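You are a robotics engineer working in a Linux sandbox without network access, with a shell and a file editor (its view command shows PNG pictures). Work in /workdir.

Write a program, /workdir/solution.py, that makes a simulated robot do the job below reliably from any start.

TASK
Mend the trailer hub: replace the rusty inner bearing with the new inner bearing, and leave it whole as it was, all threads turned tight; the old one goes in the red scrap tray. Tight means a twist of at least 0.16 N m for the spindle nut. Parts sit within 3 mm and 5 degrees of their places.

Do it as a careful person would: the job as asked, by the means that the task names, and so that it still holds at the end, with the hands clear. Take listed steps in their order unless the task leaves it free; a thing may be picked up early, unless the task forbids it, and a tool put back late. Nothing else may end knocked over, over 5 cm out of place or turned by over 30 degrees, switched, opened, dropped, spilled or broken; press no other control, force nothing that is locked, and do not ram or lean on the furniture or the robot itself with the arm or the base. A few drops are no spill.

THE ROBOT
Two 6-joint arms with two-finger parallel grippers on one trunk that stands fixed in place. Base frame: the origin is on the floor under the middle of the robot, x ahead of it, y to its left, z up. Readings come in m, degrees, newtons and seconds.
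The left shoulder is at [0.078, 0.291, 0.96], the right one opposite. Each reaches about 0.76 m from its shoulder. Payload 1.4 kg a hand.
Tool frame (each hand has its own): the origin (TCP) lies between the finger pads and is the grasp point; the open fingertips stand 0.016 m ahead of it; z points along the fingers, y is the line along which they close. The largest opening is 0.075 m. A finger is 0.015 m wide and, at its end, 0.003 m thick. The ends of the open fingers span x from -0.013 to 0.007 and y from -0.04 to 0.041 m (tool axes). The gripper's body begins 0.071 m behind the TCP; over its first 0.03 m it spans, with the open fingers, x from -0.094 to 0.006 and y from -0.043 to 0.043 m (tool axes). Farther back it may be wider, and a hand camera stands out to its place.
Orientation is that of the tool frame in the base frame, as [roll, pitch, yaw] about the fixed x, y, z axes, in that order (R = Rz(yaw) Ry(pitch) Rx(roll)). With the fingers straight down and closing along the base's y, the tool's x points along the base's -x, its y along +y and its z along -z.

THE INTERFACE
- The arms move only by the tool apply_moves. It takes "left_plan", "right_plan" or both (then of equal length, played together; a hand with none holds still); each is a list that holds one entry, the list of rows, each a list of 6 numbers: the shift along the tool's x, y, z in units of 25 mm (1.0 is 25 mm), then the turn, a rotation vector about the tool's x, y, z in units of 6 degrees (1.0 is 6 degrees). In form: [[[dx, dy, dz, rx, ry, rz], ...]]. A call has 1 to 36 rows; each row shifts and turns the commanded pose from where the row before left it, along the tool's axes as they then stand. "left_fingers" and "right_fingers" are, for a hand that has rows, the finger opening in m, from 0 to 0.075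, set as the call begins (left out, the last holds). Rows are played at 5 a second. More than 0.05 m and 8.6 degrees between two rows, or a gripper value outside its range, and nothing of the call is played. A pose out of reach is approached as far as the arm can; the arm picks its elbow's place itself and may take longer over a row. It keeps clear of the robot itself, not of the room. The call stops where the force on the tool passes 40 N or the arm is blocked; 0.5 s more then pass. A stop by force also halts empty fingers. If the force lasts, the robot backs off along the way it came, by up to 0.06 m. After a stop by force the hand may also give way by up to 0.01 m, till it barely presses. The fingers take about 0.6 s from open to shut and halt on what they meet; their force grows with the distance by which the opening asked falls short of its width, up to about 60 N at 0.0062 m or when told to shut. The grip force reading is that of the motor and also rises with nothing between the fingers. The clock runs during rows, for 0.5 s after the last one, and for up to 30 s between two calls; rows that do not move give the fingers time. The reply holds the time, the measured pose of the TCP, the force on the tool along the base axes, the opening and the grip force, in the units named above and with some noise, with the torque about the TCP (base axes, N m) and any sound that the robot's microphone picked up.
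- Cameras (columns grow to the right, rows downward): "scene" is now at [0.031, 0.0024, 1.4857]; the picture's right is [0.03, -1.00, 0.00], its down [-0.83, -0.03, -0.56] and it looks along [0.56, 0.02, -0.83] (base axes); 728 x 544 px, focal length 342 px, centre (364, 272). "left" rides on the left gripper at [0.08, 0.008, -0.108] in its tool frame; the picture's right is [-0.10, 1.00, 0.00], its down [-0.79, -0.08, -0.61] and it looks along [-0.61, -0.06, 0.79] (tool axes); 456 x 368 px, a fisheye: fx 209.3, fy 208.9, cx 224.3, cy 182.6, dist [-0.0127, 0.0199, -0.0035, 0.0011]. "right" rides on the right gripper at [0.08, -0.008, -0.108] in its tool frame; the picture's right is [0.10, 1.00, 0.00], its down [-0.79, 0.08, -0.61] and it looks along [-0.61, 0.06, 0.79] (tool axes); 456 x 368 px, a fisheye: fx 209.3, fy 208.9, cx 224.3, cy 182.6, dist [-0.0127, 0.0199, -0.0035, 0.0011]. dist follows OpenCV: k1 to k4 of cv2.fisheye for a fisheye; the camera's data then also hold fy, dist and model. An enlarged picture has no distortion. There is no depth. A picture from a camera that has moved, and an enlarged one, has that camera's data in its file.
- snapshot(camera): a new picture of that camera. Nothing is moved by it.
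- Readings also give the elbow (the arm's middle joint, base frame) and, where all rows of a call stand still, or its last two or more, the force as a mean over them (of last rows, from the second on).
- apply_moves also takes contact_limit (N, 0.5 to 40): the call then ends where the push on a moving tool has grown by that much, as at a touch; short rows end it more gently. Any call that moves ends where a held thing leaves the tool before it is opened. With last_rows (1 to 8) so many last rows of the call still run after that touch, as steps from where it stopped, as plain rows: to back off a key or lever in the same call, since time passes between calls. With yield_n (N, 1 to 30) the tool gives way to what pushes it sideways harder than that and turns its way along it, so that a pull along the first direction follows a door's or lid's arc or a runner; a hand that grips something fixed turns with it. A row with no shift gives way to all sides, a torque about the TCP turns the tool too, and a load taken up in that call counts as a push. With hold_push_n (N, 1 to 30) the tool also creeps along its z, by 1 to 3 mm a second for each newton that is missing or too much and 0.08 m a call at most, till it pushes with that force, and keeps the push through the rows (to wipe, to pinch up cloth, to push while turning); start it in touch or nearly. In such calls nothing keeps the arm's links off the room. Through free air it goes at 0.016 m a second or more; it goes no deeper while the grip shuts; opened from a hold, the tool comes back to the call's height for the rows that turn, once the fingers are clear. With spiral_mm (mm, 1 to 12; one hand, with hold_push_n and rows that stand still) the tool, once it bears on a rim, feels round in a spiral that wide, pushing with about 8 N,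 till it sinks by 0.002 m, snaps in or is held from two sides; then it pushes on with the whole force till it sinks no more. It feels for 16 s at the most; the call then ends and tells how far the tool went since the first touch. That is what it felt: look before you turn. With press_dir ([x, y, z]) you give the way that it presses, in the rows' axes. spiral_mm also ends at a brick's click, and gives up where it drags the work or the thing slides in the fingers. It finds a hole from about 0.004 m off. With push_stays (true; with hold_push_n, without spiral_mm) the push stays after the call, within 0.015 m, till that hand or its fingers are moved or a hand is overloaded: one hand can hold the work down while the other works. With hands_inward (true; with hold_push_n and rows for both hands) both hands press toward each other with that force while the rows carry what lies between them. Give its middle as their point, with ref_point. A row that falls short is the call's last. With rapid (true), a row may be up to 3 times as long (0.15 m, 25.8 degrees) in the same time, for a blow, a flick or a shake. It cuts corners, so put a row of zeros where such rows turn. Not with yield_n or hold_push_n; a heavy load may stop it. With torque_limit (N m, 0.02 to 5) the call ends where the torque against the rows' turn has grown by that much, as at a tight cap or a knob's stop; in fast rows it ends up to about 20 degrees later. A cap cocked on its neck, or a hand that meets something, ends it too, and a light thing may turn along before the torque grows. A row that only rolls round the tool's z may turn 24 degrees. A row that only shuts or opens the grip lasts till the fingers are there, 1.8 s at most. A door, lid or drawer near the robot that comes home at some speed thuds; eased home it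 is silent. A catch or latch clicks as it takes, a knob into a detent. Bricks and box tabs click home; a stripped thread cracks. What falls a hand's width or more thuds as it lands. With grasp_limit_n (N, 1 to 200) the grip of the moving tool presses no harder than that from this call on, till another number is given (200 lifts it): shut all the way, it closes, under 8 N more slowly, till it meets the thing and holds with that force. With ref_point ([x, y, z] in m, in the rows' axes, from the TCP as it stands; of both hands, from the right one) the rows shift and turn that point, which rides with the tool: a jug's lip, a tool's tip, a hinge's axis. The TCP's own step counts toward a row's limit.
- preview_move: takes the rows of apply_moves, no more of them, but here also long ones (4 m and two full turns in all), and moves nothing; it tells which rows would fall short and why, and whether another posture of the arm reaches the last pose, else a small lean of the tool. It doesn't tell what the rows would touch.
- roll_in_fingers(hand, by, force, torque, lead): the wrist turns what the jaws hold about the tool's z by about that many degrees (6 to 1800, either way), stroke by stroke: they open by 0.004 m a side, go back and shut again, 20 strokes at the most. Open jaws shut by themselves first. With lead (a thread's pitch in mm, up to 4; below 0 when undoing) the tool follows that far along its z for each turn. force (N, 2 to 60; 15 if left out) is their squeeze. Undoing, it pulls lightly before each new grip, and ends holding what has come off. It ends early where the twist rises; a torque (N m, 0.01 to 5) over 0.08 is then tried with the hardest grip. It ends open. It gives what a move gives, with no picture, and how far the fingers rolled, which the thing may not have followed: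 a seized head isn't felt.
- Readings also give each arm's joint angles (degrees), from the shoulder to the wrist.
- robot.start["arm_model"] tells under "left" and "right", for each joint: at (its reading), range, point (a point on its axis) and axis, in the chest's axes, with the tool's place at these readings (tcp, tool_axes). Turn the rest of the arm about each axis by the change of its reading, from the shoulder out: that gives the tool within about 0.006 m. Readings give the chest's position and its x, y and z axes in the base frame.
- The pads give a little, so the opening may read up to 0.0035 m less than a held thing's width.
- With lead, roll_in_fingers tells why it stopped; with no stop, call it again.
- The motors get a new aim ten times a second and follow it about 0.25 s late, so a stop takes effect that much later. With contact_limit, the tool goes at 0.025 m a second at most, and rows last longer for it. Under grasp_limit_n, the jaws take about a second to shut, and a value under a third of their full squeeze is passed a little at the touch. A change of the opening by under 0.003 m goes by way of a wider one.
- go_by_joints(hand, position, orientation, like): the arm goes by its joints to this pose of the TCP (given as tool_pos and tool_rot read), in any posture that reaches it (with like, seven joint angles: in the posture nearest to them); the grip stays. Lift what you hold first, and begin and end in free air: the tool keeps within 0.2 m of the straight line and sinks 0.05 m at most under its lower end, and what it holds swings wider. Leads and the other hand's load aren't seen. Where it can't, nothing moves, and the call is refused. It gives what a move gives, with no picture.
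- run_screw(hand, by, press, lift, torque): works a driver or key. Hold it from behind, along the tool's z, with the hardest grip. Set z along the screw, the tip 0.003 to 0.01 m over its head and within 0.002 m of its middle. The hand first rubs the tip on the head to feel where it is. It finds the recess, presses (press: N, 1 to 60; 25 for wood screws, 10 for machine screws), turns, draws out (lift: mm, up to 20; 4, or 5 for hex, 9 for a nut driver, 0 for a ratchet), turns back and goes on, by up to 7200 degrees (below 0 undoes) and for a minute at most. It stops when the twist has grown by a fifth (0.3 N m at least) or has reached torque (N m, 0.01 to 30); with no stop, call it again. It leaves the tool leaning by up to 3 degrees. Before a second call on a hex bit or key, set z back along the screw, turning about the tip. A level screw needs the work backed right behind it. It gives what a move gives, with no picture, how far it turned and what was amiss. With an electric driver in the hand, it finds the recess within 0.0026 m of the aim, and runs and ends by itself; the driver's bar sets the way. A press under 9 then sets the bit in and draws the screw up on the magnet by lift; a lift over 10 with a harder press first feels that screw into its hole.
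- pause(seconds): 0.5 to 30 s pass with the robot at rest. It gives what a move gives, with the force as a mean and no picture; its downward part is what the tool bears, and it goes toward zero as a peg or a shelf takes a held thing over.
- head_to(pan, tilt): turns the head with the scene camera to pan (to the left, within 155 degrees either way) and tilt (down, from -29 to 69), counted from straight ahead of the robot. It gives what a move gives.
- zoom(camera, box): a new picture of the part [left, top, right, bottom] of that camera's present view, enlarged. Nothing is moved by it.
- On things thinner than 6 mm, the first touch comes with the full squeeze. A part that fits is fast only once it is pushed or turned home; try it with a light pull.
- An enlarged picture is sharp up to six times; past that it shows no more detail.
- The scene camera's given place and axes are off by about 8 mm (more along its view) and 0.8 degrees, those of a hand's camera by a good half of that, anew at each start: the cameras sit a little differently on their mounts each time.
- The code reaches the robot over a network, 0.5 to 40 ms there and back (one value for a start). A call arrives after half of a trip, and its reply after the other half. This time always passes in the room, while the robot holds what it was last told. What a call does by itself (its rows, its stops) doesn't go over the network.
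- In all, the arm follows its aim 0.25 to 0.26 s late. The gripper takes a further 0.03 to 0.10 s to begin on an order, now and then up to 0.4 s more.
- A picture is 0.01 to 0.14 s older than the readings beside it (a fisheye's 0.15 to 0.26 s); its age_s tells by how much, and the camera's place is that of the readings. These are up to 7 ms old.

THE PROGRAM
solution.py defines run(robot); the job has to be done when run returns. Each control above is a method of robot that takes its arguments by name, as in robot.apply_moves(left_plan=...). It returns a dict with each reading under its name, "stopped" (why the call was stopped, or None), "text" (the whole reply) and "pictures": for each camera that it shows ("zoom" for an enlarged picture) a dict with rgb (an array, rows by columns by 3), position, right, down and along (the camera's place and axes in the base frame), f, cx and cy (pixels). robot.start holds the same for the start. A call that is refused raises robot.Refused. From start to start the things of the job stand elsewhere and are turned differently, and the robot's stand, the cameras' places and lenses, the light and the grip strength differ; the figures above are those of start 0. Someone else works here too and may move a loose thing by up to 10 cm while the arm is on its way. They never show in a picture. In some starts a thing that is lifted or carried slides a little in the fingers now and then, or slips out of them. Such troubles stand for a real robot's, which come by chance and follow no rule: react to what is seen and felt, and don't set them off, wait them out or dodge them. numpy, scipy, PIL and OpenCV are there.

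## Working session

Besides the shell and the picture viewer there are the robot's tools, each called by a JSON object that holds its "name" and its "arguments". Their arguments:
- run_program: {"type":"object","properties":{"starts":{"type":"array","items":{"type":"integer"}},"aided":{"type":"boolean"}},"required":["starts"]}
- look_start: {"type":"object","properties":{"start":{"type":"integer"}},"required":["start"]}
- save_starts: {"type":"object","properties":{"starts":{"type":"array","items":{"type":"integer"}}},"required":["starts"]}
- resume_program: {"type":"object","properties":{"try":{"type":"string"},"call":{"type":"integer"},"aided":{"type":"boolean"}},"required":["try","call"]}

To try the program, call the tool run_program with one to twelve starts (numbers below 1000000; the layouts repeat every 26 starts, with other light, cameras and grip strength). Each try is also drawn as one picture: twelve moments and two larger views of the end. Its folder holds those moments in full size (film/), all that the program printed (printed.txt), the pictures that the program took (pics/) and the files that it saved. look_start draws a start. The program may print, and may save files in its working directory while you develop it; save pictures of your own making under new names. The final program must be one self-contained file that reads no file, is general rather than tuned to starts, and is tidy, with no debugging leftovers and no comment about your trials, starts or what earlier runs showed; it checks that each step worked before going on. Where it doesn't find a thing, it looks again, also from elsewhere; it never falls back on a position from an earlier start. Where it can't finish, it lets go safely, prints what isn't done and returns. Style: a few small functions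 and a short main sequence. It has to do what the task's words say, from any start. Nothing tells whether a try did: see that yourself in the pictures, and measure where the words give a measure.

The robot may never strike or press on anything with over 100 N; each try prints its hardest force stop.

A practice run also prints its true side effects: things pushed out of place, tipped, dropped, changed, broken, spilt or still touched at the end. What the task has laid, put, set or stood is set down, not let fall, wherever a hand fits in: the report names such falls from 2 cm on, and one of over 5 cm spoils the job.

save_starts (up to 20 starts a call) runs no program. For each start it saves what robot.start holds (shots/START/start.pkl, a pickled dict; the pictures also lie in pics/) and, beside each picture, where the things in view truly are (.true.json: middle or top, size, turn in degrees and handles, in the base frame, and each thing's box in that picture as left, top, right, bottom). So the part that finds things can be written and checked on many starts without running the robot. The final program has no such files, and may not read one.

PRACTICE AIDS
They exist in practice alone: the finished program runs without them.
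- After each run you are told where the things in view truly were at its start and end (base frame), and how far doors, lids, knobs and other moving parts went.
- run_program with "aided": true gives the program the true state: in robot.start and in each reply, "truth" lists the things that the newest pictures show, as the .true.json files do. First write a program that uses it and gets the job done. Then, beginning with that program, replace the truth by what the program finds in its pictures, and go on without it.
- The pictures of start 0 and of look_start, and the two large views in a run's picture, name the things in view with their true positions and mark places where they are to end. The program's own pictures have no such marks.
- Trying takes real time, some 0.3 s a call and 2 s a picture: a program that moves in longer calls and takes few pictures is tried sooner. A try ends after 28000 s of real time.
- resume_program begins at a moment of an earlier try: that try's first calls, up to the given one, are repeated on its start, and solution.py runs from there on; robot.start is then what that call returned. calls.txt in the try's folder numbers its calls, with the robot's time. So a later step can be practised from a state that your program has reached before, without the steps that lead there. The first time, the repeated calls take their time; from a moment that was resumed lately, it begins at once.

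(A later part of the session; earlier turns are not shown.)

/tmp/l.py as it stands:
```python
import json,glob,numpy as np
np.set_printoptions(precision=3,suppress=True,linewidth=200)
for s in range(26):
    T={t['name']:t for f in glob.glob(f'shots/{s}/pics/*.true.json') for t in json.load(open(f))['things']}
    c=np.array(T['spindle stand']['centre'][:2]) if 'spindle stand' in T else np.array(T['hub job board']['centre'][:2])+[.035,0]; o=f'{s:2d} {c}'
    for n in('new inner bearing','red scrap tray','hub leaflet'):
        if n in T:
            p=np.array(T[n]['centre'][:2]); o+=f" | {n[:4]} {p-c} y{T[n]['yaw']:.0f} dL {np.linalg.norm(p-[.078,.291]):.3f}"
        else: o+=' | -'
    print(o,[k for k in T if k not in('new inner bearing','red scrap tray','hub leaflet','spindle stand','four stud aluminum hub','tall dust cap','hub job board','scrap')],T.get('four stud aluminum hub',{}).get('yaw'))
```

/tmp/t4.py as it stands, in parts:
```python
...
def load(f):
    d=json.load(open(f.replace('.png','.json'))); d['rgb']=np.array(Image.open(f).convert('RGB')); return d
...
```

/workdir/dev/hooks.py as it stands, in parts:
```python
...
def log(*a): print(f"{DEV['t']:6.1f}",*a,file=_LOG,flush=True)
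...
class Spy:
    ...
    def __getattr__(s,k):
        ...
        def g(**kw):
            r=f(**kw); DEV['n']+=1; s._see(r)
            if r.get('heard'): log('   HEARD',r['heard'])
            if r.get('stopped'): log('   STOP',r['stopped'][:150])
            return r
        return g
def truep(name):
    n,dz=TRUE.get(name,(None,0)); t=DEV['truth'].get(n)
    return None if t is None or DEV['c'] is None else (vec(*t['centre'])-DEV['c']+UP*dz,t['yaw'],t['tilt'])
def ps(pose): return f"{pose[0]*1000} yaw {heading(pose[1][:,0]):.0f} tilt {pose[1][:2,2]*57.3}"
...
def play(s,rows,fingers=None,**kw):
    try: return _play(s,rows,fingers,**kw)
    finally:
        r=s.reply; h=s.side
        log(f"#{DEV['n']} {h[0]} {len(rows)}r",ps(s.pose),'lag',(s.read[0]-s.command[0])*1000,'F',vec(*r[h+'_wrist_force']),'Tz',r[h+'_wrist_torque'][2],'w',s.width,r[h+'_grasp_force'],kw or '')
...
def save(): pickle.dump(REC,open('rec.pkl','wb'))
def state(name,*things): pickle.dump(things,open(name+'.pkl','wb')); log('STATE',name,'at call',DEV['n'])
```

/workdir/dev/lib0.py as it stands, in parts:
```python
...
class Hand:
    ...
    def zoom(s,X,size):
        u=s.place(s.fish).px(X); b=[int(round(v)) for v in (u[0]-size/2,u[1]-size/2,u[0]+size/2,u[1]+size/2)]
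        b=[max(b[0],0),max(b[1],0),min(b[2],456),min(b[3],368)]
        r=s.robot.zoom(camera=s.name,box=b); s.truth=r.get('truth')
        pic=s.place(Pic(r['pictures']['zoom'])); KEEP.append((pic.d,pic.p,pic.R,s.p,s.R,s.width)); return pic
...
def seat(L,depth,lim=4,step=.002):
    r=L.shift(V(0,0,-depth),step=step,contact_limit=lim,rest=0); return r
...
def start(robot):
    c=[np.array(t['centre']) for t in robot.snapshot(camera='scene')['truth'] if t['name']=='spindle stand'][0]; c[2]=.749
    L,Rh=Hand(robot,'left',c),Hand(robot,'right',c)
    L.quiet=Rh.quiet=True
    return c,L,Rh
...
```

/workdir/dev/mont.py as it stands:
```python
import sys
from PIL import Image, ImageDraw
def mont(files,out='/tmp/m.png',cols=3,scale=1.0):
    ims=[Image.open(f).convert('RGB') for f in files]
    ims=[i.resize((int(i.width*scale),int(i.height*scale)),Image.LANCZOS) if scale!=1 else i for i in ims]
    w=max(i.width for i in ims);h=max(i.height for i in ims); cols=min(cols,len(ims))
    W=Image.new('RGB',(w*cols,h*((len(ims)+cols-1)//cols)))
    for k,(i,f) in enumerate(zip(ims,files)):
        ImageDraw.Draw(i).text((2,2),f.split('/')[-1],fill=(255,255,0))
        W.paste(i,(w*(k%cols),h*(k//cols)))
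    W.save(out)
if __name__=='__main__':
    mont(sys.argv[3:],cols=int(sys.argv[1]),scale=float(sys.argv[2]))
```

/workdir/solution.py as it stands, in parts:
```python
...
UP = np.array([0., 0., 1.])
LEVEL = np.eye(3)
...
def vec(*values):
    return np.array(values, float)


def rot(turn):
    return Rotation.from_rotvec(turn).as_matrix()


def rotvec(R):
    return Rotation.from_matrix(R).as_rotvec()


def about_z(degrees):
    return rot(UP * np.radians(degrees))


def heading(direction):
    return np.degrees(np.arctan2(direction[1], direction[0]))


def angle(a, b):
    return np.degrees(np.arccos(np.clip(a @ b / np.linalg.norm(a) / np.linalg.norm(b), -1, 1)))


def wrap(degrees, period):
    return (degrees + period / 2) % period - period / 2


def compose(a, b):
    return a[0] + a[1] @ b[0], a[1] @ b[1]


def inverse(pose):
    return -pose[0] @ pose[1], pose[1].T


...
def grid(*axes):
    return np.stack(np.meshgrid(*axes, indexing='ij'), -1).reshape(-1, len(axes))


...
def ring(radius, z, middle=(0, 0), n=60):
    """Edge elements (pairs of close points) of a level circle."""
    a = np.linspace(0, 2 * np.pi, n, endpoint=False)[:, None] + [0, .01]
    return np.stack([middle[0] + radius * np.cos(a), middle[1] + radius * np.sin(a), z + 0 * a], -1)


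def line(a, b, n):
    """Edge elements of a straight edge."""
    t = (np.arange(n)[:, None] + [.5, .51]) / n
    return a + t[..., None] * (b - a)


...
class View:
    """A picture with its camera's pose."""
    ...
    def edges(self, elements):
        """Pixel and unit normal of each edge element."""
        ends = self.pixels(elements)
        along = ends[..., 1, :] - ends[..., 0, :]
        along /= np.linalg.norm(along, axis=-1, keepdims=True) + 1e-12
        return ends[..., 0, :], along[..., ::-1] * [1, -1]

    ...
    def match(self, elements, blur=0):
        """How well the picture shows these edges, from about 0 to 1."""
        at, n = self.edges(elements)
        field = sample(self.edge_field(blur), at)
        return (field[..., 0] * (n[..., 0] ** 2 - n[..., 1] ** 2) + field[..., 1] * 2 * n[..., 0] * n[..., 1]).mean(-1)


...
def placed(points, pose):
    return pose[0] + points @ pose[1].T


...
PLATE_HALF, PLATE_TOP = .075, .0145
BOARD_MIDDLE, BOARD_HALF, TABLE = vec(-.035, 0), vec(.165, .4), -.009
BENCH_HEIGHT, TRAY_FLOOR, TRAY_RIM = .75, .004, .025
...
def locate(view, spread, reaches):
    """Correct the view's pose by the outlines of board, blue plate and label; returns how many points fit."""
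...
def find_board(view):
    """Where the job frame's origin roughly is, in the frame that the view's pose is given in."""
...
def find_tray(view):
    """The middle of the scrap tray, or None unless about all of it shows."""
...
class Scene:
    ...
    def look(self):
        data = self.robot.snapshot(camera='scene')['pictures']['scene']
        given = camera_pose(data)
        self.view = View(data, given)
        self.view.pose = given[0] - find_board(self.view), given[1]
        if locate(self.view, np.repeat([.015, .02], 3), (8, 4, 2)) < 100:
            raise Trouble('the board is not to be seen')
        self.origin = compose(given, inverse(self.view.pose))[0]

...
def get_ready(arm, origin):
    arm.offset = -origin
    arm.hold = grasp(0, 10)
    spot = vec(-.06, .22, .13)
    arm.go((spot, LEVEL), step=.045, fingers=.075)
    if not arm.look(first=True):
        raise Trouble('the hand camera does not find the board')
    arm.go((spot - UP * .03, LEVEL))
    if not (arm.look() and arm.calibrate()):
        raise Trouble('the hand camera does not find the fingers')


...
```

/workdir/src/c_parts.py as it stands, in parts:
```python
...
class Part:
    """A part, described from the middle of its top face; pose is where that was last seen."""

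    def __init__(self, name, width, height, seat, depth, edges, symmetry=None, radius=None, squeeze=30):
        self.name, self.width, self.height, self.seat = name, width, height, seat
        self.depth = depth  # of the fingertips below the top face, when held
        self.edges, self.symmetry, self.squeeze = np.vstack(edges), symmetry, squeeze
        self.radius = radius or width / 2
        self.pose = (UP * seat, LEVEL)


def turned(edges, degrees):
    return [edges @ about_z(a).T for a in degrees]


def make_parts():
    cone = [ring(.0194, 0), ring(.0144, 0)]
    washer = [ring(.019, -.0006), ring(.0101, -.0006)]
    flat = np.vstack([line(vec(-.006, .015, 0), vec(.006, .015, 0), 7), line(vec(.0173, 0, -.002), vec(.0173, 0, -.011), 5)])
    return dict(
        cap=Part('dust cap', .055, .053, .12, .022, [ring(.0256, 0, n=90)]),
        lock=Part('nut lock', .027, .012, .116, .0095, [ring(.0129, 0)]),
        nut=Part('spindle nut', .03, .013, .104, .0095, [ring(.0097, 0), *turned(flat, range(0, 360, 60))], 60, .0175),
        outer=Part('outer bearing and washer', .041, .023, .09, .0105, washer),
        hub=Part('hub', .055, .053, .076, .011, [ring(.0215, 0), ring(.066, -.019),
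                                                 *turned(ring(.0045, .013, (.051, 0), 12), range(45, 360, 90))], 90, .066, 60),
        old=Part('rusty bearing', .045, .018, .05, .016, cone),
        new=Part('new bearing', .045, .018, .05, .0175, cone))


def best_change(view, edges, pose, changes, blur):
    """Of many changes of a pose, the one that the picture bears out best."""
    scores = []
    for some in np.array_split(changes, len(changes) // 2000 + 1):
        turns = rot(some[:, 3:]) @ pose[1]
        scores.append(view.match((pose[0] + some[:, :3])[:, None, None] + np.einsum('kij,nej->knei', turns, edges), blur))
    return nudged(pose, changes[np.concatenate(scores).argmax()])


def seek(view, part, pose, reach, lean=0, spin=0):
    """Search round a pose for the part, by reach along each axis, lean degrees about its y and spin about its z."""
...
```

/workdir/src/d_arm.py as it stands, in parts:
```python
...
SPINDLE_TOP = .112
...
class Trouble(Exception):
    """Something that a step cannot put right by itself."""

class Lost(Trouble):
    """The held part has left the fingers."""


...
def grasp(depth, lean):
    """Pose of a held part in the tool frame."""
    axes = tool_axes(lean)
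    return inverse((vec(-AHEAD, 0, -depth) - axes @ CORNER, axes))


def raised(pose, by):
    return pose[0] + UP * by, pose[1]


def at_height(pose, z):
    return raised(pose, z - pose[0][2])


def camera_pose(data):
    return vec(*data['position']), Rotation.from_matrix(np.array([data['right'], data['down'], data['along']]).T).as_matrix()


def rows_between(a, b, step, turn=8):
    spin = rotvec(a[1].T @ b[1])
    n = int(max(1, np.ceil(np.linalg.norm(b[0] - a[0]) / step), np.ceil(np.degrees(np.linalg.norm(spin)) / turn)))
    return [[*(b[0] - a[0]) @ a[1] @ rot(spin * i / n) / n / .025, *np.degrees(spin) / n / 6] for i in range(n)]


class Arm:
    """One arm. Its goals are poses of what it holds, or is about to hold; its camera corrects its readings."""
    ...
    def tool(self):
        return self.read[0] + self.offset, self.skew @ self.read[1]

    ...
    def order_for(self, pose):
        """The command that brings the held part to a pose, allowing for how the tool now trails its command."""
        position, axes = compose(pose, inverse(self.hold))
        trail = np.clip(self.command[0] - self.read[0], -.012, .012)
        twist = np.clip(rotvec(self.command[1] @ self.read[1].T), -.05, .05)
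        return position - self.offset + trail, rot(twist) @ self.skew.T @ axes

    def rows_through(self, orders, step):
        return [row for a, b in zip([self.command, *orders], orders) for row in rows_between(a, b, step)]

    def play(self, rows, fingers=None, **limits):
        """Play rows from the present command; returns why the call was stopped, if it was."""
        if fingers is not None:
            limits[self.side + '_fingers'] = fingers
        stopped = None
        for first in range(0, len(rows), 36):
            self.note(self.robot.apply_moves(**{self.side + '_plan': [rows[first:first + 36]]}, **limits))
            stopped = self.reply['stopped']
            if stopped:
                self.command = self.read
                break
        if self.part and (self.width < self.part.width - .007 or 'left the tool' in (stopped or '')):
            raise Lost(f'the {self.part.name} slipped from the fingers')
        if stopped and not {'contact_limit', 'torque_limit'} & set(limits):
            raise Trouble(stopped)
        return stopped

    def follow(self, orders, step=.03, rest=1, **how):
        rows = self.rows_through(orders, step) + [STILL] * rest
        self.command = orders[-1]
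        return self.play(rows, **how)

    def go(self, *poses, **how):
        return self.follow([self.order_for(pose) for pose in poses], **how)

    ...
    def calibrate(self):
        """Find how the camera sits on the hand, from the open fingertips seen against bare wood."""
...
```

```bash
cd /workdir && sed -i "s/c=np.array(T\['spindle stand'\].*+\[.035,0\]; /c=np.array(T.get('spindle stand',T.get('tall dust cap',{'centre':[0,0]}))['centre'][:2]); /" /tmp/l.py && python3 /tmp/l.py | tail -15; python3 dev/mont.py 3 0.6 shots/11/pics/000_scene.png shots/14/pics/000_scene.png shots/17/pics/000_scene.png shots/19/pics/000_scene.png shots/22/pics/000_scene.png shots/25/pics/000_scene.png
```

```text
11 [0.54  0.165] | new  [ 0.039 -0.208] y-5 dL 0.602 | red  [-0.105 -0.29 ] y-90 dL 0.548 | - [] -90.0
12 [0.54  0.165] | new  [-0.029 -0.116] y-101 dL 0.496 | red  [-0.105 -0.29 ] y-90 dL 0.548 | - [] -90.0
13 [0.49  0.165] | new  [ 0.09 -0.12] y7 dL 0.559 | red  [-0.105 -0.29 ] y-90 dL 0.517 | - [] -90.0
14 [0.54  0.165] | new  [ 0.002 -0.13 ] y-29 dL 0.530 | red  [-0.105 -0.29 ] y-90 dL 0.548 | - [] -90.0
15 [0.44  0.165] | new  [ 0.081 -0.155] y-153 dL 0.525 | red  [-0.105 -0.29 ] y-90 dL 0.489 | - [] -90.0
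16 [0.44  0.065] | new  [ 0.058 -0.197] y-96 dL 0.596 | red  [-0.058 -0.275] y12 dL 0.586 | - [] -90.0
17 [0.49  0.115] | new  [ 0.028 -0.198] y131 dL 0.577 | red  [-0.103 -0.22 ] y73 dL 0.502 | - [] -90.0
18 [0.44  0.065] | new  [ 0.002 -0.15 ] y17 dL 0.523 | red  [-0.038 -0.277] y-88 dL 0.598 | - [] -90.0
19 [0.49  0.115] | new  [ 0.013 -0.215] y144 dL 0.577 | red  [-0.105 -0.29 ] y-90 dL 0.558 | - [] -90.0
20 [0.54  0.165] | new  [ 0.038 -0.165] y-121 dL 0.579 | red  [-0.105 -0.29 ] y-90 dL 0.548 | - [] -90.0
21 [0.54  0.165] | new  [ 0.    -0.198] y-95 dL 0.564 | red  [-0.105 -0.29 ] y-90 dL 0.548 | - [] -90.0
22 [0.54  0.165] | new  [-0.024 -0.135] y159 dL 0.510 | red  [-0.105 -0.29 ] y-90 dL 0.548 | - [] -90.0
23 [0.49  0.115] | new  [ 0.067 -0.149] y166 dL 0.579 | red  [-0.066 -0.26 ] y-155 dL 0.557 | - [] -90.0
24 [0.54  0.165] | new  [-0.05  -0.161] y-109 dL 0.502 | red  [-0.105 -0.29 ] y-90 dL 0.548 | - [] -90.0
25 [0.54  0.165] | new  [-0.013 -0.232] y104 dL 0.574 | red  [-0.105 -0.29 ] y-90 dL 0.548 | - [] -90.0
```

View /tmp/m.png

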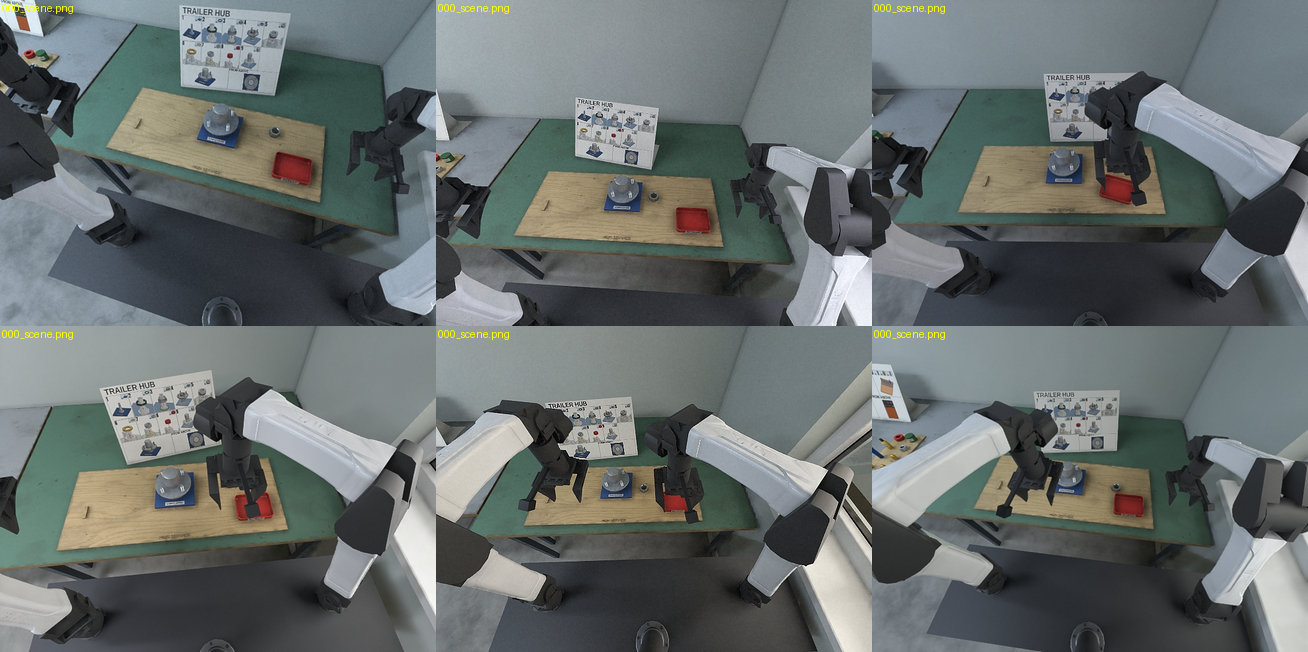

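```bash
cd /workdir && cat > /tmp/s.py <<'E'
import pickle,numpy as np
for s in range(26):
    r=pickle.load(open(f'shots/{s}/start.pkl','rb'))
    print(s,r['left_tool_pos'],r['left_tool_rot'],r['left_width'],'|',r['right_tool_pos'],r['right_tool_rot'],r['head pan, tilt'],r['chest position'])
print(r.keys())
E
python3 /tmp/s.py
```

```text
0 [0.2936, 0.1603, 1.0264] [180.0, 0.2, 179.9] 0.075 | [0.2506, -0.1096, 1.0266] [-179.9, 0.1, -179.8] [1.8, 56.0] [0.0, -0.0, 0.96]
1 [0.2786, 0.1836, 1.0268] [-179.8, -0.1, 179.9] 0.075 | [0.2558, -0.0967, 1.0264] [179.8, 0.1, -179.8] [6.6, 58.9] [0.0002, 0.0001, 0.9601]
2 [0.2943, 0.1566, 1.0268] [179.9, -0.2, 179.8] 0.075 | [0.2617, -0.0798, 1.0265] [180.0, 0.1, -179.8] [-12.2, 62.0] [-0.0, -0.0, 0.9599]
3 [0.3088, 0.2456, 1.0263] [-179.8, 0.1, 179.9] 0.075 | [0.4007, -0.3003, 0.8844] [-179.8, 0.4, -179.8] [-11.7, 66.1] [0.0001, 0.0002, 0.9601]
4 [0.3, 0.148, 1.0265] [179.9, 0.1, 179.9] 0.075 | [0.2547, -0.0997, 1.0266] [180.0, 0.1, -179.8] [-0.8, 58.8] [0.0, 0.0001, 0.9598]
5 [0.3094, 0.2446, 1.0267] [-179.8, -0.1, 179.9] 0.0751 | [0.2641, -0.0702, 1.0254] [179.7, 0.2, -179.9] [22.8, 56.5] [-0.0, -0.0, 0.9599]
6 [0.2825, 0.1785, 1.0263] [180.0, 0.0, 179.9] 0.075 | [0.2595, -0.0887, 1.0267] [179.7, 0.4, -179.8] [-6.0, 56.7] [0.0001, -0.0001, 0.96]
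7 [0.3143, 0.2396, 1.0263] [-180.0, 0.1, 179.8] 0.0751 | [0.2628, -0.0761, 1.0258] [180.0, 0.2, -179.8] [2.4, 55.9] [0.0, 0.0, 0.9601]
8 [0.2719, 0.1934, 1.0266] [-179.7, -0.1, 179.9] 0.0751 | [0.3993, -0.3005, 0.8844] [-179.9, 0.1, -179.9] [9.3, 59.8] [-0.0, 0.0001, 0.9601]
9 [0.2856, 0.1745, 1.0263] [179.9, 0.1, 179.9] 0.0751 | [0.2618, -0.081, 1.0266] [-179.9, 0.2, -179.9] [-11.5, 57.2] [-0.0002, 0.0, 0.96]
10 [0.2785, 0.1849, 1.0265] [179.8, 0.0, 179.8] 0.075 | [0.3979, -0.3001, 0.8849] [-179.8, -0.3, -179.8] [-1.2, 58.8] [0.0002, 0.0002, 0.96]
11 [0.2282, 0.4941, 1.0276] [179.4, -0.2, -179.7] 0.0749 | [0.3991, -0.2996, 0.8844] [179.8, 0.1, -179.9] [15.8, 61.0] [0.0, -0.0001, 0.96]
12 [0.3187, 0.2344, 1.0266] [179.9, 0.2, 179.9] 0.075 | [0.2592, -0.0867, 1.0265] [-179.9, 0.0, -179.9] [9.9, 57.5] [-0.0001, 0.0001, 0.9599]
13 [0.2245, 0.4972, 1.0256] [179.4, -0.2, -179.9] 0.075 | [0.3999, -0.3002, 0.8844] [-179.9, 0.2, -179.9] [7.5, 64.6] [-0.0, -0.0, 0.9599]
14 [0.2286, 0.4939, 1.0261] [179.4, -0.1, -179.8] 0.075 | [0.3999, -0.2996, 0.8841] [179.8, 0.3, -179.9] [2.5, 46.2] [0.0001, 0.0, 0.96]
15 [0.3193, 0.2315, 1.0265] [-179.8, -0.1, 179.9] 0.075 | [0.4003, -0.3008, 0.884] [-179.9, 0.4, -179.9] [18.8, 58.6] [0.0001, 0.0001, 0.9601]
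16 [0.2608, 0.4589, 1.0251] [179.5, 0.0, -179.9] 0.075 | [0.2496, -0.1133, 1.0265] [-179.9, 0.1, -179.8] [-15.8, 60.0] [-0.0001, 0.0, 0.96]
17 [0.236, 0.4825, 1.0258] [179.5, -0.1, -179.9] 0.0751 | [0.2625, -0.0744, 1.0262] [179.7, 0.1, -179.9] [0.7, 55.9] [0.0001, 0.0001, 0.96]
18 [0.2612, 0.4589, 1.025] [179.4, 0.0, -180.0] 0.075 | [0.2975, -0.1538, 1.0266] [179.8, 0.3, -179.9] [-5.9, 59.3] [-0.0001, 0.0, 0.9598]
19 [0.2431, 0.4769, 1.0256] [179.3, -0.1, -179.9] 0.0749 | [0.2656, -0.0668, 1.0252] [179.1, 0.5, -179.9] [-5.8, 59.0] [0.0001, 0.0001, 0.9601]
20 [0.3119, 0.2421, 1.0265] [-179.7, 0.2, 179.9] 0.0749 | [0.3973, -0.2998, 0.8845] [179.8, -0.4, -179.9] [2.3, 54.9] [-0.0001, -0.0001, 0.9601]
21 [0.3165, 0.238, 1.0265] [179.5, 0.2, 179.9] 0.075 | [0.4, -0.3003, 0.8842] [-179.9, 0.3, -179.8] [0.7, 56.6] [0.0, -0.0002, 0.96]
22 [0.3096, 0.2465, 1.0266] [179.7, 0.1, 179.9] 0.075 | [0.2646, -0.0748, 1.0261] [179.1, 0.6, -179.9] [-1.7, 56.6] [0.0001, 0.0, 0.9599]
23 [0.2409, 0.4789, 1.0244] [179.4, 0.0, -179.9] 0.0749 | [0.3998, -0.3009, 0.8844] [-179.9, 0.3, -179.9] [-11.9, 58.0] [0.0003, -0.0, 0.96]
24 [0.272, 0.193, 1.0267] [-179.8, -0.1, 179.8] 0.075 | [0.3999, -0.3006, 0.8841] [-179.8, 0.3, -179.8] [-4.6, 50.0] [-0.0001, -0.0, 0.96]
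25 [0.2719, 0.1926, 1.0265] [180.0, -0.4, 179.8] 0.075 | [0.4003, -0.3, 0.8845] [-179.8, 0.3, -179.8] [5.9, 56.2] [-0.0, -0.0001, 0.9598]
dict_keys(['stopped', 'text', 't', 'left_tool_pos', 'left_tool_rot', 'left_wrist_force', 'left_wrist_torque', 'left_width', 'left_grasp_force', 'left_joint angles', 'left_elbow', 'right_tool_pos', 'right_tool_rot', 'right_wrist_force', 'right_wrist_torque', 'right_width', 'right_grasp_force', 'right_joint angles', 'right_elbow', 'chest position', 'chest axes', 'head pan, tilt', 'pictures', 'arm_model'])
```

```bash
cd /workdir && cp -r src dev/src_v1 && python3 - <<'E'
import re
s=open('src/c_parts.py').read()
s=s.replace('''    def __init__(self, name, width, height, seat, depth, edges, symmetry=None, radius=None, squeeze=30):
        self.name, self.width, self.height, self.seat = name, width, height, seat
        self.depth = depth  # of the fingertips below the top face, when held
        self.edges, self.symmetry, self.squeeze = np.vstack(edges), symmetry, squeeze
        self.radius = radius or width / 2
        self.pose = (UP * seat, LEVEL)
''','''    def __init__(self, name, width, height, seat, depth, rings, marks=(), symmetry=0, radius=None, squeeze=30, press=4):
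        self.name, self.width, self.height, self.radius = name, width, height, radius or width / 2
        self.seat = seat  # height of the top face when the part is set on the spindle
        self.depth = depth  # of the fingertips below the top face when it is held
        self.rings, self.edges, self.symmetry = np.vstack(rings), np.vstack([*rings, *marks]), symmetry
        self.squeeze, self.press = squeeze, press
        self.opening = min(.075, width + .018)
        self.pose = (UP * seat, LEVEL)
''')
a=s.index('def make_parts'); b=s.index('def best_change')
s=s[:a]+'''def make_parts():
    cone = [ring(.0194, 0), ring(.0144, 0)]
    washer = [ring(.019, -.0006), ring(.0101, -.0006)]
    flat = np.vstack([line(vec(-.006, .015, 0), vec(.006, .015, 0), 7), line(vec(.0173, 0, -.002), vec(.0173, 0, -.011), 5)])
    stud = ring(.0045, .013, (.051, 0), 12)
    return dict(
        cap=Part('dust cap', .055, .053, .12, .022, [ring(.0256, 0, n=90)], press=18),
        lock=Part('nut lock', .027, .012, .116, .0095, [ring(.0129, 0)], press=18),
        nut=Part('spindle nut', .03, .013, .11, .0095, [ring(.0097, 0)], turned(flat, range(0, 360, 60)), 60, .0175),
        outer=Part('outer bearing and washer', .041, .023, .09, .0105, washer),
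        hub=Part('hub', .055, .053, .076, .016, [ring(.0215, 0), ring(.066, -.019)], turned(stud, range(45, 360, 90)), 90, .066, 60),
        old=Part('rusty bearing', .045, .018, .05, .0165, cone),
        new=Part('new bearing', .045, .018, .05, .0175, cone))


'''+s[b:]
open('src/c_parts.py','w').write(s)

s=open('src/d_arm.py').read()
s=s.replace('''class Lost(Trouble):
    """The held part has left the fingers."""
''','''class Astray(Trouble):
    """A part is not where it should be; it has to be found and taken anew."""
''').replace("raise Lost(","raise Astray(")
s=s.replace('''        trail = np.clip(self.command[0] - self.read[0], -.012, .012)
        twist = np.clip(rotvec(self.command[1] @ self.read[1].T), -.05, .05)
        return position - self.offset + trail, rot(twist) @ self.skew.T @ axes

    def rows_through(self, orders, step):
        return [row for a, b in zip([self.command, *orders], orders) for row in rows_between(a, b, step)]
''','''        return position - self.offset + self.command[0] - self.read[0], self.command[1] @ self.read[1].T @ self.skew.T @ axes

    def rows_through(self, orders, step, turn=8):
        return [row for a, b in zip([self.command, *orders], orders) for row in rows_between(a, b, step, turn)]

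    def reaches(self, poses):
        rows = self.rows_through([self.order_for(pose) for pose in poses], 1, 180)
        return f'{self.side} hand would fall short' not in self.robot.preview_move(**{self.side + '_plan': [rows]})
''')
s=s.replace('''def rows_between(a, b, step, turn=8):''','''def between(a, b, share):
    return a[0] + share * (b[0] - a[0]), a[1] @ rot(share * rotvec(a[1].T @ b[1]))


def rows_between(a, b, step, turn):''')
s=s.replace('''            if stopped:
                self.command = self.read
                break
        if self.part and''','''            if stopped:
                break
        if stopped or np.linalg.norm(self.command[0] - self.read[0]) > .025:
            self.command = self.read
        if self.part and''')
s=s.replace('''            raise Astray(f'the {self.part.name} slipped from the fingers')''','''            part, self.part = self.part, None
            part.pose = self.pose
            raise Astray(f'the {part.name} slipped from the fingers')''')
open('src/d_arm.py','w').write(s)
E
cat > src/e_job.py <<'E'


# ---------------------------------------------------------------- finding a way

SHOULDERS = {'left': vec(.078, .291), 'right': vec(.078, -.291)}
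HOMES = {'left': vec(.26, .47, 1.), 'right': vec(.3, -.38, 1.)}
BODY = np.array([[.08, 0, -.108, .03], [-.055, 0, -.115, .045], [-.01, 0, -.115, .045]])  # balls round camera and gripper
MARGIN = .01


def on_spindle(pose):
    return np.linalg.norm(pose[0][:2]) < .012


def upright(pose):
    return pose[0], about_z(heading(pose[1][:, 0]))


def bearing_to(arm, point):
    """The hand's heading in which the arm reaches a point best."""
    return heading(point[:2] - arm.offset[:2] - SHOULDERS[arm.side])


def facing(part, pose, yaw):
    """The same place of a part, with its x axis as near a heading as its symmetry allows."""
    turn = yaw - heading(pose[1][:, 0])
    if part.symmetry:
        turn -= wrap(turn, part.symmetry)
    return pose[0], pose[1] @ about_z(turn)


def headroom(arm, pose, obstacles, opening, load=None, margin=MARGIN):
    """By how much a pose must be raised for hand and load to pass over the obstacles (x, y, top, radius)."""
    fingers = [[x, side * (opening / 2 + y), z, radius] for side in (-1, 1)
               for x, y, z, radius in ((0, .002, .008, .009), (-.012, .002, -.03, .018))]
    balls = np.vstack([BODY, fingers])
    posts = np.c_[placed(balls[:, :3], compose(pose, inverse(arm.hold))) - balls[:, 3:] * UP, balls[:, 3]]
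    if load:
        posts = np.vstack([posts, [*pose[0] - UP * load.height, load.radius]])
    apart = np.linalg.norm(posts[:, None, :2] - obstacles[:, :2], axis=2) - posts[:, 3:] - obstacles[:, 3]
    return max(0, ((obstacles[:, 2] + margin - posts[:, 2:3]) * (apart < margin)).max())


def route(arm, start, goal, obstacles, opening, load=None):
    """Poses that lead from start up, over the obstacles and down again to just above the goal."""
    steps = int(np.ceil(np.linalg.norm((goal[0] - start[0])[:2]) / .03 + 1e-6))
    poses = [between(start, goal, i / steps) for i in range(steps + 1)]
    lowest = [at_height(pose, min(start[0][2], goal[0][2])) for pose in poses]
    need = vec(*(pose[0][2] + headroom(arm, pose, obstacles, opening, load) for pose in lowest))
    need[0], need[-1] = max(need[0], start[0][2]), max(need[-1], goal[0][2])
    need = np.max([need, np.r_[need[1:], 0], np.r_[0, need[:-1]]], 0)
    heights = np.minimum(np.maximum.accumulate(need), np.maximum.accumulate(need[::-1])[::-1])
    return [at_height(pose, z) for pose, z in zip(poses, heights)] + [raised(goal, headroom(arm, goal, obstacles, opening, load))]


def travel(bench, arm, goal, opening=None):
    """Bring the hand to just above a goal."""
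    poses = route(arm, arm.pose, goal, bench.obstacles(arm.part), max(arm.width, opening or 0), arm.part)
    arm.go(*poses, step=.045, fingers=opening)
    if np.linalg.norm(arm.pose[0] - poses[-1][0]) > .025:
        raise Trouble(f'the {arm.side} arm does not get there')


def free_heading(bench, arm, part, pose):
    """A pose of the part, turned so that the hand has room to hold it there."""
    options = [facing(part, pose, bearing_to(arm, pose[0]) + turn) for turn in (0, 20, -20, 40, -40, 60, -60, 80, -80)]
    if on_spindle(pose):
        return options[0]
    return min(options, key=lambda option: headroom(arm, option, bench.obstacles(part)[2:], part.opening, margin=.002))


def choose_grasp(bench, arm, part, goal):
    """Lean the fingers as little as lets the arm take the part and bring it to the goal; returns the goal as held."""
    for lean in range(14, 42, 3):
        arm.hold = grasp(part.depth, lean)
        pick, place = (free_heading(bench, arm, part, pose) for pose in (part.pose, goal))
        there = route(arm, arm.pose, pick, bench.obstacles(), part.opening)
        back = route(arm, pick, place, bench.obstacles(part), part.width, part)
        if arm.reaches([*there[1:], pick]) and arm.reaches([*back, place]):
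            arm.hold, part.pose = grasp(part.depth, lean + 3), pick
            return place
    return None


# ---------------------------------------------------------------- taking and putting

def sight(arm, part, reach, spin=0):
    """Look for a part near where it was last seen, and note its pose."""
    arm.look()
    view = arm.close_up(part.pose[0], 1.15 * part.radius + reach)
    pose, score = seek(view, part, part.pose, vec(reach, reach, .002), spin=spin)
    if score > .35:
        part.pose = pose
    return score > .35


def feel(arm):
    """See how the held part lies in the fingers."""
    arm.look()
    view = arm.close_up(arm.pose[0], 1.15 * arm.part.radius + .008)
    pose, score = seek(view, arm.part, arm.pose, vec(.008, 0, .008), lean=12)
    if score > .4:
        arm.hold = compose(inverse(arm.tool), pose)
    return score > .4


def near(arm, goal, tolerance):
    return (abs((goal[0] - arm.pose[0]) @ goal[1]) < tolerance).all() and angle(goal[1][:, 2], arm.pose[1][:, 2]) < 1.5


def take(bench, arm, part):
    def see(reach, spin=0):
        if not sight(arm, part, reach, spin):
            raise Astray(f'the {part.name} is not where it was')

    travel(bench, arm, part.pose, part.opening)
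    see(.015, part.symmetry / 2)
    for _ in range(3):
        arm.go(raised(upright(part.pose), min(part.depth + .002, .012)))
        see(.004)
        for _ in range(4):
            arm.go(upright(part.pose), step=.01)
            see(.003)
            if near(arm, upright(part.pose), vec(.002, .0025, .001)):
                break
        arm.fingers(0, grasp_limit_n=part.squeeze)
        if -.002 < arm.width - part.width < .001:
            arm.part = part
            return
        arm.fingers(part.opening)
    raise Astray(f'no grip on the {part.name}')


def lift(arm):
    """Raise the held part, if it is on the spindle till it is clear of it."""
    part, pose = arm.part, upright(arm.pose)
    if on_spindle(pose):
        pose = UP * pose[0][2], pose[1]
    arm.go(raised(pose, .012), step=.004)
    if on_spindle(pose):
        arm.go(at_height(pose, SPINDLE_TOP + MARGIN + part.height), step=.02)
    feel(arm)


def settle(arm, goal, tolerance):
    for _ in range(4):
        feel(arm)
        if near(arm, goal, tolerance):
            break
        arm.go(goal)


def lower(arm, goal, force):
    """Go down until the held part bears on something; returns how far above the goal it then is."""
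    for _ in range(4):
        before = arm.pose[0][2]
        arm.go(raised(goal, -.002 - force / 1000), step=.005, rest=0, contact_limit=force)
        feel(arm)
        if arm.pose[0][2] < goal[0][2] + .0015 or arm.pose[0][2] > before - .001:
            break
    return arm.pose[0][2] - goal[0][2]


def release(arm):
    part, arm.part = arm.part, None
    part.pose = upright(arm.pose)
    arm.fingers(part.opening)
    if not sight(arm, part, .005):
        raise Astray(f'the {part.name} did not stay where it was put')


def thread_on(arm, goal):
    """Lower the held part over the spindle onto its seat."""
    part = arm.part
    for _ in range(4):
        settle(arm, at_height(goal, arm.pose[0][2]), vec(.0008, .0008, .003))
        if lower(arm, goal, part.press) < .002:
            return
        arm.go(raised(arm.pose, .004))
    raise Trouble(f'the {part.name} does not go onto its seat')


def carry(bench, arm, part, goal):
    """Take a part and put it down so that its top face is at the goal."""
    goal = choose_grasp(bench, arm, part, goal)
    if not goal:
        raise Trouble(f'the {part.name} is out of reach')
    take(bench, arm, part)
    lift(arm)
    travel(bench, arm, goal)
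    if on_spindle(goal):
        thread_on(arm, goal)
    else:
        settle(arm, at_height(goal, arm.pose[0][2]), vec(.005, .005, .005))
        lower(arm, goal, 4)
    release(arm)


# ---------------------------------------------------------------- the nut

NUT_TIGHT = .104  # height of its top face
STROKE = (-90, 30)  # the hand's headings between which it turns the nut


class Wrench:
    """The hand swinging round the spindle. How it misses its orders changes with its heading, and is measured first."""

    def __init__(self, bench, arm, nut, way):
        self.arm, self.nut = arm, nut
        self.begin, self.end = STROKE[::way]
        arm.hold = grasp(nut.depth, 25)
        travel(bench, arm, (UP * NUT_TIGHT, about_z(self.begin)), .048)
        arm.look()
        yaws, misses = np.linspace(self.begin, self.end, 5), []
        for yaw in yaws:
            arm.go((UP * (SPINDLE_TOP + nut.depth + .003), about_z(yaw)))
            arm.look()
            misses.append([*arm.tool[0] - arm.command[0], *rotvec(arm.tool[1] @ arm.command[1].T)])
        self.miss, self.yaw = np.polyfit(yaws, misses, 2), self.end
        self.swing(self.begin, .02)
        self.swing(self.begin)

    def swing(self, to, rise=0, **how):
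        orders = []
        for yaw in np.linspace(self.yaw, to, int(abs(to - self.yaw) / 7.6) + 2)[1:]:
            position, axes = compose((UP * (NUT_TIGHT + rise), about_z(yaw)), inverse(self.arm.hold))
            miss = np.polyval(self.miss, yaw)
            orders.append((position - miss[:3], rot(-miss[3:]) @ axes))
        stopped = self.arm.follow(orders, step=.01, **how)
        self.yaw = heading(self.arm.pose[1][:, 0]) if stopped else to
        return stopped

    def grip(self):
        self.arm.fingers(0, grasp_limit_n=25)
        if not .028 < self.arm.width < .036:
            raise Astray('no grip on the spindle nut')

    def go_back(self):
        self.arm.fingers(.048)
        self.swing(self.begin)


def unscrew(bench, arm, nut):
    wrench = Wrench(bench, arm, nut, 1)
    for stroke in range(20):
        wrench.grip()
        wrench.swing(wrench.end, .002)
        if stroke >= 11:
            height = arm.pose[0][2]
            wrench.swing(wrench.end, .009)
            free = arm.pose[0][2] - height > .004
            wrench.swing(wrench.end)
            if free:
                arm.fingers(.048)
                nut.pose = UP * nut.seat, about_z(wrench.end)
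                return
        wrench.go_back()
    raise Trouble('the spindle nut does not come off')


def tighten(bench, arm, nut):
    wrench = Wrench(bench, arm, nut, -1)
    for stroke in range(24):
        wrench.grip()
        if wrench.swing(wrench.end, -.003, torque_limit=.35) and stroke >= 8:
            arm.fingers(.048)
            nut.pose = UP * NUT_TIGHT, about_z(wrench.yaw)
            return
        wrench.go_back()
    raise Trouble('the spindle nut does not get tight')
E
cat > src/f_main.py <<'E'


# ---------------------------------------------------------------- the whole bench

PARKING = dict(cap=vec(-.035, .275, 0), lock=vec(-.13, .255, 0), nut=vec(-.13, .18, 0), outer=vec(-.13, .10, 0), hub=vec(0, .16, 0))


class Bench:
    """The board with all that is on it, as last seen, and the head camera's view of it."""

    def __init__(self, robot):
        self.robot, self.parts, self.tray = robot, make_parts(), None
        self.arms = {side: Arm(robot, side) for side in HOMES}
        for arm in self.arms.values():
            arm.hold = grasp(0, 15)
            arm.go(at_height(arm.pose, max(.9, arm.pose[0][2])), (HOMES[arm.side], LEVEL), step=.045, fingers=.075)
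        robot.head_to(pan=10, tilt=58)
        origin = self.look()
        for arm in self.arms.values():
            arm.offset = -origin

    def look(self):
        """Take the head camera's picture; returns where the job frame's origin is in the base frame."""
        data = self.robot.snapshot(camera='scene')['pictures']['scene']
        given = camera_pose(data)
        self.view = View(data, given)
        self.view.pose = given[0] - find_board(self.view), given[1]
        if locate(self.view, np.repeat([.015, .02], 3), (8, 4, 2)) < 100:
            raise Trouble('the board is not to be seen')
        tray = find_tray(self.view)
        self.tray = self.tray if tray is None else tray
        return compose(given, inverse(self.view.pose))[0]

    def close_up(self, point):
        limit = vec(*self.view.colour.shape[1::-1])
        middle = np.clip(self.view.pixels(point), limit / 8, limit * 7 / 8)
        box = [int(v) for v in (*(middle - limit / 8), *(middle + limit / 8))]
        return View(self.robot.zoom(camera='scene', box=box)['pictures']['zoom'], self.view.pose)

    def obstacles(self, without=None):
        """Upright cylinders (x, y, top, radius): what may lie on the board, the plate, spindle, tray and parts."""
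        parts = [[*part.pose[0][:2], part.pose[0][2] + part.edges[..., 2].max(), part.radius]
                 for part in self.parts.values() if part is not without]
        return np.array([[0, 0, .012, 9], [0, 0, PLATE_TOP, .106], [0, 0, SPINDLE_TOP, .0125], [*self.tray[:2], TRAY_RIM, .082], *parts])

    def resting_places(self, part):
        """Where the top face of a part can be if it stands upright somewhere."""
        spots = grid(np.arange(-.26, .2, .003), np.arange(-.48, .48, .003))
        floor = np.where((abs(spots - BOARD_MIDDLE) < BOARD_HALF).all(1), 0, TABLE)
        floor[(abs(spots) < PLATE_HALF).all(1)] = PLATE_TOP
        floor[np.linalg.norm(spots - self.tray[:2], axis=1) < .055] = TRAY_FLOOR
        free = np.ones(len(spots), bool)
        for other in self.parts.values():
            if other is not part:
                apart = np.linalg.norm(spots - other.pose[0][:2], axis=1)
                free &= apart > other.width / 2
                if other.name == 'hub':
                    floor[apart < other.radius] = other.pose[0][2] - .019
        return np.vstack([np.c_[spots, floor + part.height][free], UP * part.seat])

    def go_home(self, arm):
        arm.hold = grasp(0, 15)
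        travel(self, arm, (HOMES[arm.side] + arm.offset, LEVEL), .075)

    def find(self, part):
        """Look all over the board for a part."""
        self.look()
        places, found = self.resting_places(part), []
        for y in (-.27, 0, .27):
            view = self.close_up(vec(-.03, y, 0))
            found.append(search(view, part, places))
        pose, score = max(found, key=lambda pair: pair[1])
        if score < .4:
            raise Trouble(f'the {part.name} is not to be found')
        part.pose = upright(pose)


def search(view, part, places):
    """The pose, near one of many places, in which the picture shows a part best."""
    pixels = view.pixels(places)
    places = places[((pixels > 0) & (pixels < view.colour.shape[1::-1])).all(1)]
    scores = np.concatenate([view.match(some[:, None, None] + part.rings[::3], 2) for some in np.array_split(places, 20)])
    found = []
    for _ in range(4):
        best = places[scores.argmax()]
        scores[np.linalg.norm(places - best, axis=1) < .01] = -1
        found.append(seek(view, part, (best, LEVEL), vec(.003, .003, 0), spin=part.symmetry / 2))
    return max(found, key=lambda pair: pair[1])


def get_ready(arm):
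    arm.hold = grasp(0, 10)
    spot = vec(-.06, .22, .13)
    arm.go((spot, LEVEL), step=.045, fingers=.075)
    if not arm.look(first=True):
        raise Trouble('the hand camera does not find the board')
    arm.go((spot - UP * .03, LEVEL))
    if not (arm.look() and arm.calibrate()):
        raise Trouble('the hand camera does not find the fingers')


def bring(bench, part, goal):
    """Get a part to a goal, however often it has to be found again."""
    arm = bench.arms['left']
    for _ in range(4):
        try:
            return carry(bench, arm, part, (goal, LEVEL))
        except Astray as trouble:
            print(trouble)
            bench.go_home(arm)
            bench.find(part)
    raise Trouble(f'the {part.name} keeps going astray')


def mend(bench):
    parts, arm = bench.parts, bench.arms['left']
    bench.find(parts['new'])
    get_ready(arm)
    for name in ('cap', 'lock', 'nut', 'outer', 'hub'):
        if name == 'nut':
            unscrew(bench, arm, parts[name])
        bring(bench, parts[name], PARKING[name] + UP * parts[name].height)
    bring(bench, parts['old'], bench.tray + UP * parts['old'].height)
    for name in ('new', 'hub', 'outer', 'nut', 'lock', 'cap'):
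        bring(bench, parts[name], UP * parts[name].seat)
        if name == 'nut':
            tighten(bench, arm, parts[name])
    bench.go_home(arm)


def run(robot):
    try:
        mend(Bench(robot))
    except Trouble as trouble:
        print('Not finished:', trouble)
E
python3 - <<'E'
s=open('/workdir/dev/hooks.py').read()
s=s.replace('''            if r.get('stopped'): log('   STOP',r['stopped'][:150])
''','''            if r.get('stopped'): log('   STOP',r['stopped'][:60])
            odd={q:v for q,v in r.items() if q not in s.start and q not in('heard','truth','left hand would fall short','right hand would fall short')}
            if odd: log('   ODD',k,str(odd)[:400])
            if k=='preview_move' : DEV['prev']=DEV.get('prev',0)+1
''')
s+='''
_choose=choose_grasp
def choose_grasp(bench,arm,part,goal):
    DEV['prev']=0; out=_choose(bench,arm,part,goal)
    log('=== CARRY',part.name,ps(part.pose),'->',out and ps(out),'lean %.0f'%angle(arm.hold[1][:,2],-UP),'previews',DEV['prev'],'call',DEV['n'])
    state('state_%04d'%DEV['n'],{k:p.pose for k,p in bench.parts.items()},bench.tray,{k:(a.eye,a.offset,a.skew) for k,a in bench.arms.items()})
    return out
_print=print
def print(*a): log('PRINT',*a); _print(*a)
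_swing=Wrench.swing
def swing(s,*a,**k):
    out=_swing(s,*a,**k)
    if s.arm.width<.04:
        r=s.arm.robot.snapshot(camera='left') if DEV['truth'] else None
        t=truep('spindle nut'); log('      nut',t and (t[0]*1000,t[1],t[2]))
    return out
Wrench.swing=swing
_run=run
def run(robot):
    try: _run(Spy(robot))
    finally: save()
'''
s=s.replace("def state(name,*things): pickle.dump(things,open(name+'.pkl','wb')); log('STATE',name,'at call',DEV['n'])","def state(name,*things): pickle.dump(things,open(name+'.pkl','wb'))")
open('/workdir/dev/hooks.py','w').write(s)
E
cat src/*.py dev/hooks.py > solution.py && python3 -c "import ast;ast.parse(open('solution.py').read())" && python3 -m pyflakes solution.py 2>&1 | head
```

```text
python3.13: No module named pyflakes
```

```bash
cd /workdir && python3 - <<'E'
s=open('src/e_job.py').read()
s=s.replace('''    lowest = [at_height(pose, min(start[0][2], goal[0][2])) for pose in poses]
    need = vec(*(pose[0][2] + headroom(arm, pose, obstacles, opening, load) for pose in lowest))
''','''    if load:
        poses = [at_height(pose, min(start[0][2], goal[0][2])) for pose in poses]
    need = vec(*(pose[0][2] + headroom(arm, pose, obstacles, opening, load) for pose in poses))
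''')
a=s.index('    def swing(self, to'); b=s.index('    def grip(self)')
s=s[:a]+'''    def order(self, yaw, rise):
        position, axes = compose((UP * (NUT_TIGHT + rise), about_z(yaw)), inverse(self.arm.hold))
        miss = np.polyval(self.miss, yaw)
        return position - miss[:3], rot(-miss[3:]) @ axes

    def swing(self, to, rise=0, **how):
        yaws = np.linspace(self.yaw, to, int(abs(to - self.yaw) / 7.6) + 2)[1:]
        stopped = self.arm.follow([self.order(yaw, rise) for yaw in yaws], step=.01, **how)
        self.yaw = to
        if stopped:
            self.yaw = min(yaws, key=lambda yaw: np.linalg.norm(rotvec(self.order(yaw, rise)[1].T @ self.arm.read[1])))
            self.arm.command = self.order(self.yaw, rise)[0], self.arm.read[1]
        return stopped

'''+s[b:]
open('src/e_job.py','w').write(s)
E
cat src/*.py dev/hooks.py > solution.py
```

```text
(no output)
```

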